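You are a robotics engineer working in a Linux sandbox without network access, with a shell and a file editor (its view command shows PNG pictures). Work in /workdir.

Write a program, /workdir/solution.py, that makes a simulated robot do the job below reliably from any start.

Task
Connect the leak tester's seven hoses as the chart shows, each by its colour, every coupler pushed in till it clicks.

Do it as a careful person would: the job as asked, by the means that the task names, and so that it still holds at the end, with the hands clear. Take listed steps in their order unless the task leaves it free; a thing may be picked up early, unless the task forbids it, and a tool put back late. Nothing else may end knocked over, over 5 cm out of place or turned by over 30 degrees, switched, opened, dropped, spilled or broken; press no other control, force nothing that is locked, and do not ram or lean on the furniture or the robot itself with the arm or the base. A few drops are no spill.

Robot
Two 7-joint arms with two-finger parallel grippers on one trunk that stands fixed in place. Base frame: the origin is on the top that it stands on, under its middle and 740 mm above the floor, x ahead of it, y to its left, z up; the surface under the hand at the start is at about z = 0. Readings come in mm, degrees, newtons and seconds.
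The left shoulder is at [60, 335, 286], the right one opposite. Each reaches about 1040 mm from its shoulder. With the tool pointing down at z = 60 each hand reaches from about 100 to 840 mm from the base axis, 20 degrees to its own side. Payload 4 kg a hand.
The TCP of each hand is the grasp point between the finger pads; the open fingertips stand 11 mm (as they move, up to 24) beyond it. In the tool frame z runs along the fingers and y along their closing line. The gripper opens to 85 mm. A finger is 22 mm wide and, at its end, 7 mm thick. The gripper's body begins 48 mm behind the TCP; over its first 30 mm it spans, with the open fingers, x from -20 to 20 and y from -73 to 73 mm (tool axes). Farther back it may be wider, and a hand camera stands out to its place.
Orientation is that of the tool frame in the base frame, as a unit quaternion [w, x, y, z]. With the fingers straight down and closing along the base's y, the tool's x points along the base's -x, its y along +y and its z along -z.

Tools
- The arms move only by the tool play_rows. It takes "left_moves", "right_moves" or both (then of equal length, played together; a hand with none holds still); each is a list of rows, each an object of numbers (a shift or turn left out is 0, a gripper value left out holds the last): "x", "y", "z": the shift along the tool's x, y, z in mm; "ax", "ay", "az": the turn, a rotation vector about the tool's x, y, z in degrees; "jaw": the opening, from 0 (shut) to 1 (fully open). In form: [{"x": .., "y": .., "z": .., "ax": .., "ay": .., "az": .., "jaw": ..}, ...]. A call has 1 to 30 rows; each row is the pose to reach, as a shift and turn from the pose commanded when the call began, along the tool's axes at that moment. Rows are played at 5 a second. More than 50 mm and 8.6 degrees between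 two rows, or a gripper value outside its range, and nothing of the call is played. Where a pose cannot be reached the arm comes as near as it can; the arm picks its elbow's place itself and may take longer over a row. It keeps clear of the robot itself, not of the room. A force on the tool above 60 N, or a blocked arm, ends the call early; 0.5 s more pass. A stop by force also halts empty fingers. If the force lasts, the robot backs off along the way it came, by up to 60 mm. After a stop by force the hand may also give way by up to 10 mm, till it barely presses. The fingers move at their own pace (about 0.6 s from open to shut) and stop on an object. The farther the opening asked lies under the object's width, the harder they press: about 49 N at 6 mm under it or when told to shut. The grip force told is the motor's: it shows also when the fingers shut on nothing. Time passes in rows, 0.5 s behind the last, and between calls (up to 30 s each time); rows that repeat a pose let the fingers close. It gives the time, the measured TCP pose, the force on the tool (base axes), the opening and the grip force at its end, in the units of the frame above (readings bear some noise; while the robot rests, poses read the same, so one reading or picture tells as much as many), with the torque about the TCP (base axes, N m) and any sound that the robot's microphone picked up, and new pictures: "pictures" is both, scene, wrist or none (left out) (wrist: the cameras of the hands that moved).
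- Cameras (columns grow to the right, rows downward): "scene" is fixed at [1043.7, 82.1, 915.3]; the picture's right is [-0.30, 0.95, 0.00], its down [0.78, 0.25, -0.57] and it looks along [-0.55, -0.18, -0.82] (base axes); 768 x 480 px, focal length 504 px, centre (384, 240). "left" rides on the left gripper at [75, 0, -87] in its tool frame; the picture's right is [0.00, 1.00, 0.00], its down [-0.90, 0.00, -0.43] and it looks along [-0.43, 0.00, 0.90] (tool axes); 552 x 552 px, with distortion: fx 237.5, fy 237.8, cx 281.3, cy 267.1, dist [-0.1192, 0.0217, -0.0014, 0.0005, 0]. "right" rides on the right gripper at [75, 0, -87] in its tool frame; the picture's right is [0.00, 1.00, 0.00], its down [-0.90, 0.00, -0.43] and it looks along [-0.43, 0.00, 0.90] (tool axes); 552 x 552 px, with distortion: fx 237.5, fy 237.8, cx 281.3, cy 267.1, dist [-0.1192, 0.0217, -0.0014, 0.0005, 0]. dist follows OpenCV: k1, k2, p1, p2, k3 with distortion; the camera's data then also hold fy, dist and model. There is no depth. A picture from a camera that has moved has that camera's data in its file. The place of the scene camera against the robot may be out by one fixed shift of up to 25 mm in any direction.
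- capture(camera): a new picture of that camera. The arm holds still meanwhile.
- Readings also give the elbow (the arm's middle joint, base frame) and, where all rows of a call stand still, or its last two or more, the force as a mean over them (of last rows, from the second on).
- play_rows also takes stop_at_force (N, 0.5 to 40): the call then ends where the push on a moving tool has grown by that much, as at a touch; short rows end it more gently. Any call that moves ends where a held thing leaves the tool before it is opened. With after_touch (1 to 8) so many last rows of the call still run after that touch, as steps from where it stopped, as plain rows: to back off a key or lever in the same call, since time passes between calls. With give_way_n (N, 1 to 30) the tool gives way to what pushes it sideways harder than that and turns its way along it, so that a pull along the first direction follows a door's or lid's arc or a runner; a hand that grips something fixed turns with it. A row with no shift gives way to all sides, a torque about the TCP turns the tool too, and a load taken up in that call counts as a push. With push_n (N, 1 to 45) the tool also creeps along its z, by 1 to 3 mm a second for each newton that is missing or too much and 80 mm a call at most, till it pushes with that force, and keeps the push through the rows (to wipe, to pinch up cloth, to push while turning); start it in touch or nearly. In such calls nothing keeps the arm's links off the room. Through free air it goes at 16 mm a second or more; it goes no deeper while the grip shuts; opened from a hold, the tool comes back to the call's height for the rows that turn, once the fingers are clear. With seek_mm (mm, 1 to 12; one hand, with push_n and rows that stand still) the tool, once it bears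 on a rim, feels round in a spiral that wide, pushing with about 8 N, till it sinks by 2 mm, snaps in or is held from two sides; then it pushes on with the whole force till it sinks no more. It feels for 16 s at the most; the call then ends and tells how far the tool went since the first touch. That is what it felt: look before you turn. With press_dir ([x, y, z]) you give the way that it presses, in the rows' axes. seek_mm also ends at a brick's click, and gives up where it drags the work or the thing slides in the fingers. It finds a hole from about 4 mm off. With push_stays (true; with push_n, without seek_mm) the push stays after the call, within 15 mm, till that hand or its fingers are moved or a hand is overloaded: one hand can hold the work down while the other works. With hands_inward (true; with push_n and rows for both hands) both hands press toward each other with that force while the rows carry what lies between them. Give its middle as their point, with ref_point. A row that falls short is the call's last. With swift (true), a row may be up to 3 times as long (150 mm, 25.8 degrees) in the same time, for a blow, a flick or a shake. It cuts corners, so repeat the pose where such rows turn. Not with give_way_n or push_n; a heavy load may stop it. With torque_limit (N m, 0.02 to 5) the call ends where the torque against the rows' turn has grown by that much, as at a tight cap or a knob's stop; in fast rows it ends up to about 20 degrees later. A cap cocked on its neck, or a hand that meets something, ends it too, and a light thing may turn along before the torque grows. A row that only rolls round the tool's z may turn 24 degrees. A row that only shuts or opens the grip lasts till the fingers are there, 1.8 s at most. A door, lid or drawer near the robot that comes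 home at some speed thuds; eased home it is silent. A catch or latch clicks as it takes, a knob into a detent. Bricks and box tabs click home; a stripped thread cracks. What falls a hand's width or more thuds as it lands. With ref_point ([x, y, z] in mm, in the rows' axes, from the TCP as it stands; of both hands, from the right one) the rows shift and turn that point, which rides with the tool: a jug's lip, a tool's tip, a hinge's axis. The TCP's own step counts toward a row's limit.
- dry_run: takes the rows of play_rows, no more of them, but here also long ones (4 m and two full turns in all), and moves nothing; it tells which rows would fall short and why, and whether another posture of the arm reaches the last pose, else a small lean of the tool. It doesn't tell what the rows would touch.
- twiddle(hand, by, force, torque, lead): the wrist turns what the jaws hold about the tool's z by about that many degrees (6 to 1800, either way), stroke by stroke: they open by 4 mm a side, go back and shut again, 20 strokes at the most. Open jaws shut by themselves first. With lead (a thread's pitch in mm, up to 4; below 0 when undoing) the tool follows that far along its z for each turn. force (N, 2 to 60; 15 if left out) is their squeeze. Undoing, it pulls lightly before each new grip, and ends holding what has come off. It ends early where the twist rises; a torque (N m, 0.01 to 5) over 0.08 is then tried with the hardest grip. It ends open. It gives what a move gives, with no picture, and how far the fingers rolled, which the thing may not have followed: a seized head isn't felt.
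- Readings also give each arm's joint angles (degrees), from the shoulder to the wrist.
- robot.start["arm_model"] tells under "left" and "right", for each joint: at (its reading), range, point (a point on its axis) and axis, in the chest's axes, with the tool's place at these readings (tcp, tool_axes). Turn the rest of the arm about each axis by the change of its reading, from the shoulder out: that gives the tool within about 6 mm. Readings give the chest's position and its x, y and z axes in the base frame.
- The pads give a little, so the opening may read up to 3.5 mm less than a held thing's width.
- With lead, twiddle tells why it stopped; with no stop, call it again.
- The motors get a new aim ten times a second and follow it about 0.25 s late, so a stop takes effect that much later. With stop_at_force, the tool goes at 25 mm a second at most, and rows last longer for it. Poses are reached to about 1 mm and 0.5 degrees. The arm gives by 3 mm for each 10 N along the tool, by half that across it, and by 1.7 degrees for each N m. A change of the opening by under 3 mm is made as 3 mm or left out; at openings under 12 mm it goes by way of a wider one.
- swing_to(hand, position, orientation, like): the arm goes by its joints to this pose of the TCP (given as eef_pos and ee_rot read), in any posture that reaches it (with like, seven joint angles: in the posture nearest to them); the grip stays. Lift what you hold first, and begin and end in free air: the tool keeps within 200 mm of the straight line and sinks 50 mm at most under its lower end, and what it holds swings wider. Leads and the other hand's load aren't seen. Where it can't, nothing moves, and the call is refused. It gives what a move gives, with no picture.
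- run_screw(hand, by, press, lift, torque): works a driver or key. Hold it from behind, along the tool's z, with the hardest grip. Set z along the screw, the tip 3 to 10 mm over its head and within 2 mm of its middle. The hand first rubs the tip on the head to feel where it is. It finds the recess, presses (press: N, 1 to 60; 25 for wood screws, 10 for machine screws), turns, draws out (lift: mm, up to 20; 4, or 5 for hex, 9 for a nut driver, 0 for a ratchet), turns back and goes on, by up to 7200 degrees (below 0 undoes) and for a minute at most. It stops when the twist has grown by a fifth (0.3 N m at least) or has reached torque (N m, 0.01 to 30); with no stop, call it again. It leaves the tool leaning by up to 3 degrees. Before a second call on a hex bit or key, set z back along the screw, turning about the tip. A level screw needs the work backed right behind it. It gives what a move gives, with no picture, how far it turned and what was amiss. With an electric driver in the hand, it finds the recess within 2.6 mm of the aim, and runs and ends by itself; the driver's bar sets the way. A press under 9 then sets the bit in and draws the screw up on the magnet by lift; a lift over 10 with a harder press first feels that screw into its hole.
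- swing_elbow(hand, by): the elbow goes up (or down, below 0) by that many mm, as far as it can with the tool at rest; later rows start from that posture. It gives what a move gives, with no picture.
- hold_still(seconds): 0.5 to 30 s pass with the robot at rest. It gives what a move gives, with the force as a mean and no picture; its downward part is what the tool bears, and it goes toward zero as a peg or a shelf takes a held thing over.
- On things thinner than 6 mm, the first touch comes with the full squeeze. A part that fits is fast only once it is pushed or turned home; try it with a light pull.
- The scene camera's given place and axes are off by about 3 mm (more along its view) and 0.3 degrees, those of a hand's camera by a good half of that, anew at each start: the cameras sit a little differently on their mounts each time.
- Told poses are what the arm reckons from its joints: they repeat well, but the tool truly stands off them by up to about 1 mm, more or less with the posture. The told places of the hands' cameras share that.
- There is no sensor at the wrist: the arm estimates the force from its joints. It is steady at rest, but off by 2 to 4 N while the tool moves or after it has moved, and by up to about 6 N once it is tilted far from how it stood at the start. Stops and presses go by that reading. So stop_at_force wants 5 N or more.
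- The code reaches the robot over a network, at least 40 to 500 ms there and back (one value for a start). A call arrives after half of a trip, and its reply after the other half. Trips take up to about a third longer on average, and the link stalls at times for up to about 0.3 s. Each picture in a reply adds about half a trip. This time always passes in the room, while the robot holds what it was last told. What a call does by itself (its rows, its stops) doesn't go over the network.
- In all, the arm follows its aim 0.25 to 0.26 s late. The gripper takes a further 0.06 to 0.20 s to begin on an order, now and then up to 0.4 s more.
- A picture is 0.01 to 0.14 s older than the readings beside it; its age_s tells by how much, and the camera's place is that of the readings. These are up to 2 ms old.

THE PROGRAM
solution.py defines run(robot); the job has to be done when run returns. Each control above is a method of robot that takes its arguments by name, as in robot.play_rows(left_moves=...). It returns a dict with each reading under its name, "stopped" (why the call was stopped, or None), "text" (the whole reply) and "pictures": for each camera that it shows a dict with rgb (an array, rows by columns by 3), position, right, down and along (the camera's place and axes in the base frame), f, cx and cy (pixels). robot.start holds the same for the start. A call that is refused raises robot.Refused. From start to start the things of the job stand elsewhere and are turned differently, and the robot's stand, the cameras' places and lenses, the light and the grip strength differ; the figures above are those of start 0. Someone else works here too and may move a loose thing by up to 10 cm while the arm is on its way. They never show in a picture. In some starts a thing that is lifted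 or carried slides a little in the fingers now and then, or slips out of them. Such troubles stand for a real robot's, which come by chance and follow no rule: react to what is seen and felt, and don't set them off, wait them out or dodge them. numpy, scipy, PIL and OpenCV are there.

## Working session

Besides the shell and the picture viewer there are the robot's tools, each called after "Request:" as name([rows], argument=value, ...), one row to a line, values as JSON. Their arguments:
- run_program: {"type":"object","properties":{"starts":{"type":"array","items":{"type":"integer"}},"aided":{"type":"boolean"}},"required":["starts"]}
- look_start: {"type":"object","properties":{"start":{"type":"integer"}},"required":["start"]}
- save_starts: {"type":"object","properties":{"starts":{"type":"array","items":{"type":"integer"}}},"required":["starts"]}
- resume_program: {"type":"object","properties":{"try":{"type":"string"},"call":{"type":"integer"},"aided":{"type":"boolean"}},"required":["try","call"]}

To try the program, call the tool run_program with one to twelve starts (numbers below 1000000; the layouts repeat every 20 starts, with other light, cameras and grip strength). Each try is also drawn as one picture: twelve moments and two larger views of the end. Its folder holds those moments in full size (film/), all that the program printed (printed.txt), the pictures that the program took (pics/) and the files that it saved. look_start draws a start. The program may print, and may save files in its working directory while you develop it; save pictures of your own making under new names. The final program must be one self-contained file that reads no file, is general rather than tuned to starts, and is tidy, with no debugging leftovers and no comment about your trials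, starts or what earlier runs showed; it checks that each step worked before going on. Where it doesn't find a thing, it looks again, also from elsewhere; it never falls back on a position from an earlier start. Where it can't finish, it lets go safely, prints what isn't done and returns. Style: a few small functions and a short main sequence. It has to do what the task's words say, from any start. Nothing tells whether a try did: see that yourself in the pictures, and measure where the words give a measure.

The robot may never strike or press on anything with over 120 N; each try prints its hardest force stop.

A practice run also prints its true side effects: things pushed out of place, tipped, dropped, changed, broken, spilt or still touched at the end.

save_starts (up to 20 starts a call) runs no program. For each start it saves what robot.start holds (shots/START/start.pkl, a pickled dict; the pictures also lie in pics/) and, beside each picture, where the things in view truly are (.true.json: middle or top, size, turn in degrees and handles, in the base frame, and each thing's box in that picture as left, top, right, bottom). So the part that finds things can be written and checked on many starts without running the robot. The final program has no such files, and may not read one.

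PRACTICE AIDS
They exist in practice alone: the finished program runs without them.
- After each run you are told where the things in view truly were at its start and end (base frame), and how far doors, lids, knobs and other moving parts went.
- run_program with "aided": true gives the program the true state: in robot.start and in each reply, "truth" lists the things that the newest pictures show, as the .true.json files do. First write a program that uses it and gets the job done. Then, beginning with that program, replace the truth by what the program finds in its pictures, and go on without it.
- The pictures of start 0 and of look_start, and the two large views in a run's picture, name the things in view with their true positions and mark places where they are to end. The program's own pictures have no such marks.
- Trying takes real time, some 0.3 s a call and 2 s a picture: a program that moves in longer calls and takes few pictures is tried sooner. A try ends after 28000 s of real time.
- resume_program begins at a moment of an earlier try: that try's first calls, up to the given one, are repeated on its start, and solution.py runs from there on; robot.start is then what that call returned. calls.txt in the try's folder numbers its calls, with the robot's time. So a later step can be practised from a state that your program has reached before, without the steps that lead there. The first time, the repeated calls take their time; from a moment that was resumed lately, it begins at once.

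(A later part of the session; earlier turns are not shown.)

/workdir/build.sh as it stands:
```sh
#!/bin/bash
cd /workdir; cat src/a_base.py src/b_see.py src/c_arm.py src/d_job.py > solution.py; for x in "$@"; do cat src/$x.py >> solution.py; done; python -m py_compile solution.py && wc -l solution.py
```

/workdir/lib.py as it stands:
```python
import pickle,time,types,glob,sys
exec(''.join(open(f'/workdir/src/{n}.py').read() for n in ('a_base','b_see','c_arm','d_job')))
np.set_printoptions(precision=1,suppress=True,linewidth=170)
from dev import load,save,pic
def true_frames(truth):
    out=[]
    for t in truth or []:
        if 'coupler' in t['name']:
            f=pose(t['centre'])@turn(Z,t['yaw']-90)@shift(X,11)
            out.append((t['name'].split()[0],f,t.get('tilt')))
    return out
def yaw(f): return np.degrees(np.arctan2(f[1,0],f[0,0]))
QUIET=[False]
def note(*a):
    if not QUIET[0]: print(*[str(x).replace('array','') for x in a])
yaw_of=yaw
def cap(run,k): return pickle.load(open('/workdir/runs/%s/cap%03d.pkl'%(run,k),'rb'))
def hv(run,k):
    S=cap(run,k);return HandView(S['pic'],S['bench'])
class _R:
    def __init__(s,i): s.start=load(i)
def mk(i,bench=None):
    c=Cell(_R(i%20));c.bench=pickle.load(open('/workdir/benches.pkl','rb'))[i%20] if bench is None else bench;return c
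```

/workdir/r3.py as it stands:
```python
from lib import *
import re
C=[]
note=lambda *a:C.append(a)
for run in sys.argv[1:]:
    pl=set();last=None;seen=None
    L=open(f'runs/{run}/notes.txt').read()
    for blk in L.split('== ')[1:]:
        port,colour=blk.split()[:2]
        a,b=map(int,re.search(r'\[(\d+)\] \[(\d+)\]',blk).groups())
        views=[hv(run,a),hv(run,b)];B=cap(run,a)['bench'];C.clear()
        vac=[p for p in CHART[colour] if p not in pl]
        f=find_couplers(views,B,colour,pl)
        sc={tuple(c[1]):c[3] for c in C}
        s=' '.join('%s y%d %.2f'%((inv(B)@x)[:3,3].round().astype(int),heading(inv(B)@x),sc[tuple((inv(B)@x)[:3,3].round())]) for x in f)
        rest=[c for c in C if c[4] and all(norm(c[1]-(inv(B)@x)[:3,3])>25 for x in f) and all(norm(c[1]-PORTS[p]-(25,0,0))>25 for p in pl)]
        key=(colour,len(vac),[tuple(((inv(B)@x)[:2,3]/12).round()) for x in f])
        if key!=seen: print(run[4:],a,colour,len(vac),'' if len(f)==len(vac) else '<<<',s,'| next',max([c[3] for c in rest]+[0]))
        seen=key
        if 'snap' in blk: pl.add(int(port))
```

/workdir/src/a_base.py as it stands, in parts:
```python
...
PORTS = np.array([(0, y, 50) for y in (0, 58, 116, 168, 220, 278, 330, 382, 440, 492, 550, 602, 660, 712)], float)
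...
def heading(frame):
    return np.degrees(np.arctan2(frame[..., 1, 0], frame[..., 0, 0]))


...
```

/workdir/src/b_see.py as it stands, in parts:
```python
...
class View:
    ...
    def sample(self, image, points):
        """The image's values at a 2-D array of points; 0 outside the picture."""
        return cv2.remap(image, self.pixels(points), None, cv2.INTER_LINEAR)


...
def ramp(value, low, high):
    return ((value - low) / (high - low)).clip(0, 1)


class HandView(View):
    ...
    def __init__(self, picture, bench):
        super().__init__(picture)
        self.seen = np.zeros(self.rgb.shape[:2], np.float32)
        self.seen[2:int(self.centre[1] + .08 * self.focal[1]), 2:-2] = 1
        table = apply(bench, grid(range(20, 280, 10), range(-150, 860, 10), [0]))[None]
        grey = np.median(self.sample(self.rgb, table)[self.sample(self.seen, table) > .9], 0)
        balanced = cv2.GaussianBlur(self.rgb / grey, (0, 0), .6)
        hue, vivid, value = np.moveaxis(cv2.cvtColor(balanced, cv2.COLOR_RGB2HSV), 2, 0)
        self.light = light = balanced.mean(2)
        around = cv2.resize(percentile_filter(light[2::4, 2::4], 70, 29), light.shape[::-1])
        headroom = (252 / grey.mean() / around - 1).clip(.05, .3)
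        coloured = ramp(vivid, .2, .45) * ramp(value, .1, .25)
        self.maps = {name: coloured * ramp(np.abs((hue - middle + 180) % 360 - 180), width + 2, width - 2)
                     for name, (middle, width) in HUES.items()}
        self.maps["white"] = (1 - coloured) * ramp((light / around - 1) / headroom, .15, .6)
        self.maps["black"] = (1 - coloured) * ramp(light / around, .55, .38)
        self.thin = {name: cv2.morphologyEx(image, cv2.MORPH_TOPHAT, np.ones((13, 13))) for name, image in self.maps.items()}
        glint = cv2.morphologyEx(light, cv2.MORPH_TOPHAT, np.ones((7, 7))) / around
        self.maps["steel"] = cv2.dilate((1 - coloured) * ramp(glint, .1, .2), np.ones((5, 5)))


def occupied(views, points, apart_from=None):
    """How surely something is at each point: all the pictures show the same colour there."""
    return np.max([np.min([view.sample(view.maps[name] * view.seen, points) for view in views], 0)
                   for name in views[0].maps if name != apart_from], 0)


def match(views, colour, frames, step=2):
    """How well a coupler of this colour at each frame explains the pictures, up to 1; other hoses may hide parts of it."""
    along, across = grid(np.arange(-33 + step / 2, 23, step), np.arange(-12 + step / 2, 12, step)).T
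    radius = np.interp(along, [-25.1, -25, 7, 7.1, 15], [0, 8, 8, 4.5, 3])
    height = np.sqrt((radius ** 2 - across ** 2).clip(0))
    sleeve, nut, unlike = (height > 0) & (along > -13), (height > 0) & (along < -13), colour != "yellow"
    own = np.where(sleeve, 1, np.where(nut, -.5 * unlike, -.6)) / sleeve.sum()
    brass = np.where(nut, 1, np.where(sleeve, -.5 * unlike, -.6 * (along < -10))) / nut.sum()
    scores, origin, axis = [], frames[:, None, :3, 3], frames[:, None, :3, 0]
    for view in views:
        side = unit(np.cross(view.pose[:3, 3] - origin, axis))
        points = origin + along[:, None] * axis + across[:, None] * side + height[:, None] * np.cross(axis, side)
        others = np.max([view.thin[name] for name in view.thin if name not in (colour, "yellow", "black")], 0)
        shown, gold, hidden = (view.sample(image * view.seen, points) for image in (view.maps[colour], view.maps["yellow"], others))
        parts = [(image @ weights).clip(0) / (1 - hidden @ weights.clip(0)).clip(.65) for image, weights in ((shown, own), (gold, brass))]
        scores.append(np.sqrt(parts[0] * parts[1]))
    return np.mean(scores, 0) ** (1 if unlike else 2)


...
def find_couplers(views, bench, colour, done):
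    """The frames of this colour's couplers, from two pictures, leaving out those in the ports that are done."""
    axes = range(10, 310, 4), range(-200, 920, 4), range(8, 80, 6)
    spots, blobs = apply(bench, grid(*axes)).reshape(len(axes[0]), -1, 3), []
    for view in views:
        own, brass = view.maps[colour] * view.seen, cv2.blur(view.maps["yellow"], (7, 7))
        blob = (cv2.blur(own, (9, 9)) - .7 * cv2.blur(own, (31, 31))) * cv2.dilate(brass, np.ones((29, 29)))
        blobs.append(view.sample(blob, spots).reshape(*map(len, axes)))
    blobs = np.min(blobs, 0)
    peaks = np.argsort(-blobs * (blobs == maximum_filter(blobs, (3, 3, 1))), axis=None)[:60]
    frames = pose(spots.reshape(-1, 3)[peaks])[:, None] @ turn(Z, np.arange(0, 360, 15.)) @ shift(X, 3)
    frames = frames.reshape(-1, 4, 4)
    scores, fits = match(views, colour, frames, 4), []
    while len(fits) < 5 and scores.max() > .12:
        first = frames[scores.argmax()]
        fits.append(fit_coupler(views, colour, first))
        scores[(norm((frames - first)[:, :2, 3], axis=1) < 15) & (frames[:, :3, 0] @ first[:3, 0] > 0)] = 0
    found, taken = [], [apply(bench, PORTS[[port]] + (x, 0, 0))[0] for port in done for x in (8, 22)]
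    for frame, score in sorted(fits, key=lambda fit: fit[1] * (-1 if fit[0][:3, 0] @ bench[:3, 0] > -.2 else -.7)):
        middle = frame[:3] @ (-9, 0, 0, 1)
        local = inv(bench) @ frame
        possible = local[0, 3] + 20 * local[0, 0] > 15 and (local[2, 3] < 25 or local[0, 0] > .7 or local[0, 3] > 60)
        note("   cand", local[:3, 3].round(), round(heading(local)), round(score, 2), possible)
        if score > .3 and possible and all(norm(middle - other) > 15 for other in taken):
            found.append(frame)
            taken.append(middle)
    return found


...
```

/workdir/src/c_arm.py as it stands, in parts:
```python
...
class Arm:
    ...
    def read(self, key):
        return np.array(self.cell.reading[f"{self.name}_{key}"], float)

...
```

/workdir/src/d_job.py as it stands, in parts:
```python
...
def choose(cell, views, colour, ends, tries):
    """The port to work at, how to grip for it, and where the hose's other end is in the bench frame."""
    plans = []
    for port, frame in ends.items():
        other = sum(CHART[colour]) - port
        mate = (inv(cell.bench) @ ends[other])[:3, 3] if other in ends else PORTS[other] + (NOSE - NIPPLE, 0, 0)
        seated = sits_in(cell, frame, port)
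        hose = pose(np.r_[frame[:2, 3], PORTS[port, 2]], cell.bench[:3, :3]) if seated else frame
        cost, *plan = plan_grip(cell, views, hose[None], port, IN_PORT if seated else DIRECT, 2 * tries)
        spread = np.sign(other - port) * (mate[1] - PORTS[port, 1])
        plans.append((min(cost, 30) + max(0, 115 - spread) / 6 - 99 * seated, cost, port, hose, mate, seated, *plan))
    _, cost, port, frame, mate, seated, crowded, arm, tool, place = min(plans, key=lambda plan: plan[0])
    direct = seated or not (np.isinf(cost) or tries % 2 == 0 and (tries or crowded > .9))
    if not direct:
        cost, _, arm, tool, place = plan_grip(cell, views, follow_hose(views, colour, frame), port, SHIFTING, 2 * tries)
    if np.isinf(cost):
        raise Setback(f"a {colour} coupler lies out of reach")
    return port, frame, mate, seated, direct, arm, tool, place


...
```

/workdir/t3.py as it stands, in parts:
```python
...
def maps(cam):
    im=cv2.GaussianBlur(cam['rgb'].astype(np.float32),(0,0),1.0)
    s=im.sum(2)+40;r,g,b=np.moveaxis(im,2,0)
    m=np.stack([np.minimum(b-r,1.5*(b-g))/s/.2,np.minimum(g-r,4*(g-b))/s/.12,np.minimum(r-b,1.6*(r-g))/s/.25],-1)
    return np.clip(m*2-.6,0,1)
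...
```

```bash
cd /workdir; python - <<'E'
import re
p='src/b_see.py';s=open(p).read()
s=s.replace('''        self.thin = {name: cv2.morphologyEx(image, cv2.MORPH_TOPHAT, np.ones((13, 13))) for name, image in self.maps.items()}
        glint = cv2.morphologyEx(light, cv2.MORPH_TOPHAT, np.ones((7, 7))) / around
        self.maps["steel"] = cv2.dilate((1 - coloured) * ramp(glint, .1, .2), np.ones((5, 5)))
''','''        hoses = {name: cv2.morphologyEx(self.maps[name], cv2.MORPH_TOPHAT, np.ones((13, 13))) * self.seen
                 for name in CHART if name not in ("yellow", "black")}
        self.other_hoses = {colour: np.max([hoses[name] for name in hoses if name != colour], 0) for colour in CHART}
        glint = cv2.morphologyEx(light, cv2.MORPH_TOPHAT, np.ones((7, 7))) / around
        self.maps["steel"] = cv2.dilate((1 - coloured) * ramp(glint, .1, .2), np.ones((5, 5)))
        self.ahead = {name: image * self.seen for name, image in self.maps.items()}
''')
s=s.replace('view.sample(view.maps[name] * view.seen, points)','view.sample(view.ahead[name], points)')
s=s.replace('''        others = np.max([view.thin[name] for name in view.thin if name not in (colour, "yellow", "black")], 0)
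        shown, gold, hidden = (view.sample(image * view.seen, points) for image in (view.maps[colour], view.maps["yellow"], others))
''','''        shown, gold, hidden = (view.sample(image, points) for image in (view.ahead[colour], view.ahead["yellow"], view.other_hoses[colour]))
''')
s=s.replace('view.maps[colour] * view.seen, cv2.blur','view.ahead[colour], cv2.blur')
open(p,'w').write(s)
E
sed -i 's/^note=lambda \*a:C.append(a)/import lib;lib.note=lambda *a:C.append(a)/' r3.py
time python r3.py 012_start0 012_start1 012_start3 012_start4 012_start10 012_start11
```

```text
start0 4 red 2 <<< [ 93 742   8] y-6 0.88 [ 98 696   8] y-11 0.88 [237 687   8] y59 0.39 | next 0.27
start0 24 red 2 <<< [ 74 659   8] y28 0.82 [ 79 686   8] y-15 0.81 [ 85 665  53] y30 0.33 [203 669   8] y-170 0.40 | next 0.3
start0 84 yellow 2 <<< [100 581   8] y24 0.75 [ 74 610   8] y41 0.67 [100 582   8] y-143 0.33 | next 0.3
start0 117 yellow 1 <<< [ 69 609   8] y-34 0.52 [ 70 606  21] y132 0.30 | next 0.2
start0 130 yellow 1 <<< [ 68 609   8] y-33 0.56 [ 69 607  17] y131 0.35 | next 0.2
start0 145 yellow 1 <<< [ 66 617   8] y-32 0.51 [ 42 266   8] y-102 0.30 | next 0
start0 154 yellow 1  [ 66 617   8] y-32 0.52 | next 0.29
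start0 175 orange 2 <<< [117 463   8] y31 0.90 [ 90 508   8] y31 0.61 [175 556   8] y50 0.36 | next 0.29
start0 204 orange 1 <<< [ 34 389  61] y-7 0.59 [ 45 375   8] y100 0.34 | next 0.24
start0 243 green 2  [ 68 354   8] y1 0.83 [ 67 406   8] y1 0.74 | next 0
start0 272 green 1  [ 56 408   8] y-21 0.76 | next 0
start0 286 green 1  [ 52 422   8] y-27 0.79 | next 0
start0 313 black 2  [ 65 268   8] y-1 0.75 [ 64 216   8] y-2 0.74 | next 0.3
start0 340 black 1 <<< [ 51 212   8] y15 0.76 [15 51 34] y-6 0.31 | next 0
start0 367 white 2 <<< [91 52  8] y-12 0.84 [103 100   8] y-13 0.79 [125  52   8] y-165 0.33 | next 0.21
start1 3 red 2  [ 66 643   8] y-16 0.86 [ 77 691   8] y-16 0.86 | next 0.27
start1 31 red 1 <<< [ 44 638   8] y3 0.83 [ 32 703  60] y12 0.52 [184 684   8] y105 0.38 | next 0.3
start1 64 yellow 2  [137 586   8] y76 0.66 [159 581   8] y56 0.56 | next 0.24
start1 142 yellow 2  [116 538   8] y42 0.63 [196 533   8] y102 0.85 | next 0
start1 162 orange 2 <<< [130 508   8] y-6 0.91 [123 459   8] y-8 0.90 [189 506  11] y-170 0.42 | next 0
start1 194 orange 1 <<< [113 506   8] y-58 0.85 [ 88 367  20] y-9 0.33 | next 0
start1 225 green 2 <<< [ 60 311   8] y-27 0.85 [ 83 358   8] y-26 0.84 [ 68 320  30] y-21 0.46 | next 0.22
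start1 254 green 1 <<< [ 45 392   8] y-14 0.66 [ 55 393  35] y0 0.38 | next 0.13
start1 268 green 1 <<< [ 39 395   8] y-15 0.79 [ 48 396  30] y-15 0.45 | next 0.16
start1 281 green 1  [ 36 394   8] y-17 0.77 | next 0.11
start1 308 black 2 <<< [ 90 212   8] y2 0.75 [ 93 161   8] y2 0.71 [173 162   8] y-45 0.30 | next 0.32
start1 340 black 1 <<< [ 89 155   8] y31 0.78 [16 57 39] y23 0.31 | next 0
start1 370 white 2  [173 135   8] y23 0.84 [155 256   8] y-11 0.67 | next 0.1
start3 5 red 2  [ 58 594   8] y-31 0.88 [ 85 638   8] y-32 0.87 | next 0.23
start3 38 red 1  [ 59 614   8] y27 0.86 | next 0.24
start3 69 yellow 2  [217 467   8] y-7 0.90 [224 519   8] y-7 0.90 | next 0
start3 96 yellow 1  [114 616   8] y-58 0.71 | next 0
start3 123 orange 2  [192 366   8] y5 0.94 [187 417   8] y3 0.90 | next 0.2
start3 143 orange 2  [143 374   8] y-27 0.94 [169 408   8] y-24 0.92 | next 0.19
start3 173 orange 1  [146 510   8] y-72 0.85 | next 0.19
start3 202 green 2 <<< [ 28 475   8] y-43 0.55 | next 0.28
start3 206 green 2  [ 27 475   8] y-43 0.56 [ 30 389   8] y41 0.32 | next 0.19
start3 218 green 2  [ 28 475   8] y-43 0.55 [ 28 390   8] y41 0.38 | next 0.2
start3 250 green 2 <<< [ 41 424   8] y21 0.83 [ 49 398   8] y27 0.63 [ 68 405  67] y24 0.45 | next 0
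start3 281 black 2 <<< [123 276   8] y-20 0.81 [114 231   8] y-22 0.79 [121 246  81] y-35 0.32 | next 0.22
start3 310 black 1  [ 75 195   8] y24 0.83 | next 0.24
start3 340 white 2  [100 107   8] y63 0.80 [ 61 132   8] y44 0.74 | next 0.18
start3 375 white 2 <<< [ 96 104   8] y63 0.79 [ 27 167  46] y0 0.34 [ 13 162  22] y8 0.31 | next 0.29
start3 398 white 2 <<< [ 97 102   8] y63 0.79 [ 29 167  51] y-1 0.35 [103 109  47] y62 0.33 [  7 157   8] y0 0.32 | next 0
start3 421 white 2 <<< [ 99 101   8] y66 0.80 [ 18 163  35] y0 0.33 [106 109  57] y67 0.30 | next 0.26
start3 443 white 1 <<< [ 99 101   8] y65 0.79 [106 110  56] y66 0.30 | next 0.19
start4 4 red 2  [137 705   8] y-20 0.92 [120 656   8] y-20 0.90 | next 0
start4 21 red 2  [146 722   8] y-21 0.90 [122 656   8] y-13 0.87 | next 0
start4 38 red 2 <<< [145 728   8] y-18 0.92 [124 657   8] y-8 0.91 [143 708  48] y-6 0.37 | next 0
start4 63 red 2  [110 635   8] y-15 0.84 [110 611   8] y25 0.81 | next 0.21
start4 83 red 2 <<< [127 536   8] y-25 0.84 [131 504   8] y33 0.82 [178 526   8] y42 0.35 | next 0
start4 100 red 2 <<< [131 509   8] y33 0.92 [127 541   8] y-24 0.91 [170 534   8] y76 0.31 | next 0
start4 126 red 2 <<< [131 509   8] y35 0.93 [126 541   8] y-24 0.90 [168 534   8] y79 0.30 | next 0
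start4 139 yellow 2  [130 578   8] y-12 0.79 [118 527   8] y-14 0.64 | next 0
start4 178 yellow 2 <<< [130 578   8] y-12 0.79 [115 530   8] y-15 0.36 [115 530   8] y-179 0.36 | next 0.17
start4 223 yellow 2 <<< [107 530   8] y49 0.81 [ 30 659  50] y13 0.62 [ 19 671  35] y28 0.50 | next 0
start4 246 yellow 2 <<< [107 530   8] y50 0.81 [ 31 657  53] y13 0.63 [ 18 671  35] y25 0.46 | next 0
start4 269 yellow 2 <<< [107 530   8] y50 0.77 [ 29 660  48] y13 0.64 [ 18 671  34] y27 0.50 | next 0
start4 294 orange 2  [101 471   8] y8 0.91 [111 421   8] y10 0.90 | next 0.27
start4 323 orange 1 <<< [ 72 472   8] y-33 0.84 [ 79 367   8] y-115 0.40 | next 0.27
start4 355 orange 1 <<< [ 31 549  48] y7 0.52 [103 534  23] y94 0.34 | next 0
start4 364 orange 1 <<< [ 30 550  47] y7 0.56 [102 534  22] y92 0.35 | next 0
start10 4 red 2  [120 666   8] y-17 0.91 [134 715   8] y-18 0.90 | next 0
start10 24 red 2  [ 87 656   8] y-21 0.87 [ 86 631   8] y23 0.86 | next 0
start10 42 red 2 <<< [ 87 656   8] y-20 0.85 [ 86 631   8] y22 0.84 [ 96 646  70] y10 0.44 | next 0
start10 51 red 2  [ 87 656   8] y-21 0.87 [ 87 631   8] y22 0.86 | next 0
start10 102 yellow 2  [163 532   8] y4 0.88 [143 582   8] y-177 0.49 | next 0.28
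start10 138 yellow 1 <<< [ 93 602   8] y-33 0.59 [ 89 601  16] y135 0.44 | next 0
start10 160 yellow 1 <<< [110 441   9] y88 0.79 [111 433  23] y-92 0.53 | next 0
start10 174 yellow 1 <<< [ 74 438   8] y50 0.58 [ 23 468   8] y110 0.30 | next 0
start10 188 yellow 1 <<< [ 55 454  17] y27 0.49 [ 50 452  25] y-147 0.45 | next 0
start10 202 orange 2 <<< [ 42 471   8] y21 0.67 [ 43 468  20] y135 0.53 [ 61 478  75] y123 0.35 | next 0
start10 215 orange 2  [ 42 470   8] y18 0.73 [ 49 474  35] y22 0.49 | next 0.27
start10 224 orange 2  [ 42 470   8] y18 0.73 [147 497   8] y-166 0.37 | next 0
start10 242 orange 2 <<< [ 42 470   8] y18 0.72 [ 49 474  34] y22 0.49 [147 496   8] y-168 0.37 | next 0
start10 251 orange 2  [ 42 470   8] y18 0.73 [147 497   8] y-166 0.37 | next 0
start10 279 orange 2 <<< [ 42 470   8] y18 0.72 [ 49 474  34] y22 0.49 [149 498   8] y-167 0.36 | next 0
start11 4 red 2 <<< [109 717   8] y27 0.89 [ 85 762   8] y27 0.89 [ 92 750  30] y16 0.48 | next 0
start11 35 red 1  [ 49 645   8] y15 0.83 | next 0
start11 66 yellow 2  [134 593   8] y-10 0.81 [125 543   8] y-10 0.78 | next 0.22
start11 94 yellow 1  [112 594   8] y-56 0.76 | next 0
start11 124 orange 2  [149 470   8] y3 0.89 [153 419   8] y3 0.88 | next 0.26
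start11 155 orange 1 <<< [107 483   8] y-53 0.74 [ 67 372  15] y-144 0.45 | next 0
start11 185 green 2  [ 72 318   8] y-24 0.85 [ 94 365   8] y-24 0.85 | next 0.2
start11 216 green 1  [ 52 402   8] y-19 0.69 | next 0
start11 225 green 1  [ 52 402   8] y-20 0.70 | next 0.14
start11 252 black 2 <<< [ 80 205   8] y-2 0.72 [ 79 256   8] y-2 0.71 [19 65 42] y25 0.33 | next 0
start11 282 black 1 <<< [ 69 193   8] y29 0.76 [18 62 40] y21 0.32 | next 0
start11 311 white 2  [61 60  8] y-31 0.83 [ 88 105   8] y-31 0.74 | next 0.28
start11 345 white 1 <<< [67 73  8] y29 0.77 [154 157   8] y24 0.37 | next 0
start11 375 blue 2  [120  -2   8] y8 0.87 [151 122   8] y-32 0.85 | next 0
start11 406 blue 1  [122 116   8] y-51 0.81 | next 0
start11 440 green 1  [ 51 402   8] y-20 0.70 | next 0
real	3m34.119s
user	3m45.678s
sys	0m0.520s
```

```bash
cd /workdir; python - <<'E'
p='src/b_see.py';s=open(p).read()
s=s.replace('''        note("   cand", local[:3, 3].round(), round(heading(local)), round(score, 2), possible)
        if score > .3 and possible and''','''        at_port = norm(local[:3, 3] - PORTS[list(CHART[colour])] - (30, 0, 0), axis=1).min() < 15
        if score > (.3 if at_port else .42) and possible and''')
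open(p,'w').write(s)
p='src/d_job.py';s=open(p).read()
s=s.replace("max(0, 115 - spread) / 6 - 99 * seated,","max(0, 115 - spread) / 6 + 4 * tries * cell.random.random() - 99 * seated,")
open(p,'w').write(s)
E
python r2.py; ./build.sh x_log
```

```text
012_start1 green {8: (array([ 39., 395.,   8.]), -16)}
plan 8 18 r [ inf 12.3] [ 0  4 25  0] crowd 0.00
plan 8 480 r [5.6 5.5] [ 0  0 20  4] crowd 0.00
lay down 90.0 455.0 0.0 2.8
   time 4.8 1.9
012_start1 yellow {12: (array([137., 586.,   8.]), 76), 9: (array([159., 581.,   8.]), 57)}
plan 12 18 l [30.5  inf] [ 0 -4  0  0] crowd 0.97
plan 9 18 l [inf inf] [ 0 -4  0  0] crowd 0.89
plan 12 480 r [14.  13.6] [  0   0 -20   4] crowd 0.10
lay down 150.0 601.0 50.0 28.1
   time 4.3 1.5
012_start4 red {13: (array([137., 705.,   8.]), -20), 11: (array([120., 656.,   8.]), -20)}
plan 13 18 l [inf inf] [ 0 -4  0  0] crowd 0.00
plan 11 18 l [inf inf] [ 0 -4  0  0] crowd 0.00
plan 11 480 l [5.7 6.1] [ 25   0 -20   1] crowd 0.00
lay down 75.0 626.0 0.0 2.9
   time 3.3 1.6
012_start4 red {11: (array([127., 536.,   8.]), -26), 13: (array([131., 504.,   8.]), 34)}
plan 11 18 r [28.3 20.4] [ 0  4 15  0] crowd 1.00
plan 13 18 r [27.4 24.4] [ 0  4 10  0] crowd 0.99
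plan 13 480 r [12.1 11. ] [155   0  20   6] crowd 0.00
lay down 75.0 549.0 -50.0 20.8
   time 4.4 1.7
012_start10 orange {10: (array([ 42., 471.,   8.]), 21), 7: (array([ 43., 468.,  20.]), 135)}
plan 10 18 l [inf inf] [ 0 -4  0  0] crowd 1.00
plan 7 18 l [inf inf] [ 0 -4  0  0] crowd 1.00
plan 10 480 r [10.9  9.1] [ 0  0 10  6] crowd 0.00
lay down 135.0 561.0 -25.0 7.2
   time 4.7 1.8
012_start3 green {8: (array([ 28., 475.,   8.]), -43)}
plan 8 18 l [inf inf] [ 0 -4  0  0] crowd 0.45
plan 8 480 l [6.2 6.2] [ 0  0 10  1] crowd 0.00
lay down 105.0 460.0 -25.0 5.1
   time 4.7 2.0
012_start0 yellow {12: (array([ 69., 609.,   8.]), -34)}
plan 12 18 r [30.3 27.9] [ 0  4 15  0] crowd 0.94
plan 12 480 r [8.4 7.2] [ 0  0 10  1] crowd 0.00
lay down 90.0 564.0 -25.0 5.3
   time 4.2 1.7
012_start1 white {1: (array([173., 135.,   8.]), 24), 3: (array([155., 256.,   8.]), -12)}
plan 1 18 r [inf 2.9] [ 0 -4 10  0] crowd 0.04
plan 3 18 r [26.8 17.5] [ 0 -4  5  0] crowd 0.88
plan 1 480 r [6.4 4.3] [0 0 0 1] crowd 0.00
lay down 135.0 165.0 25.0 2.1
   time 3.9 1.8
891 solution.py
```

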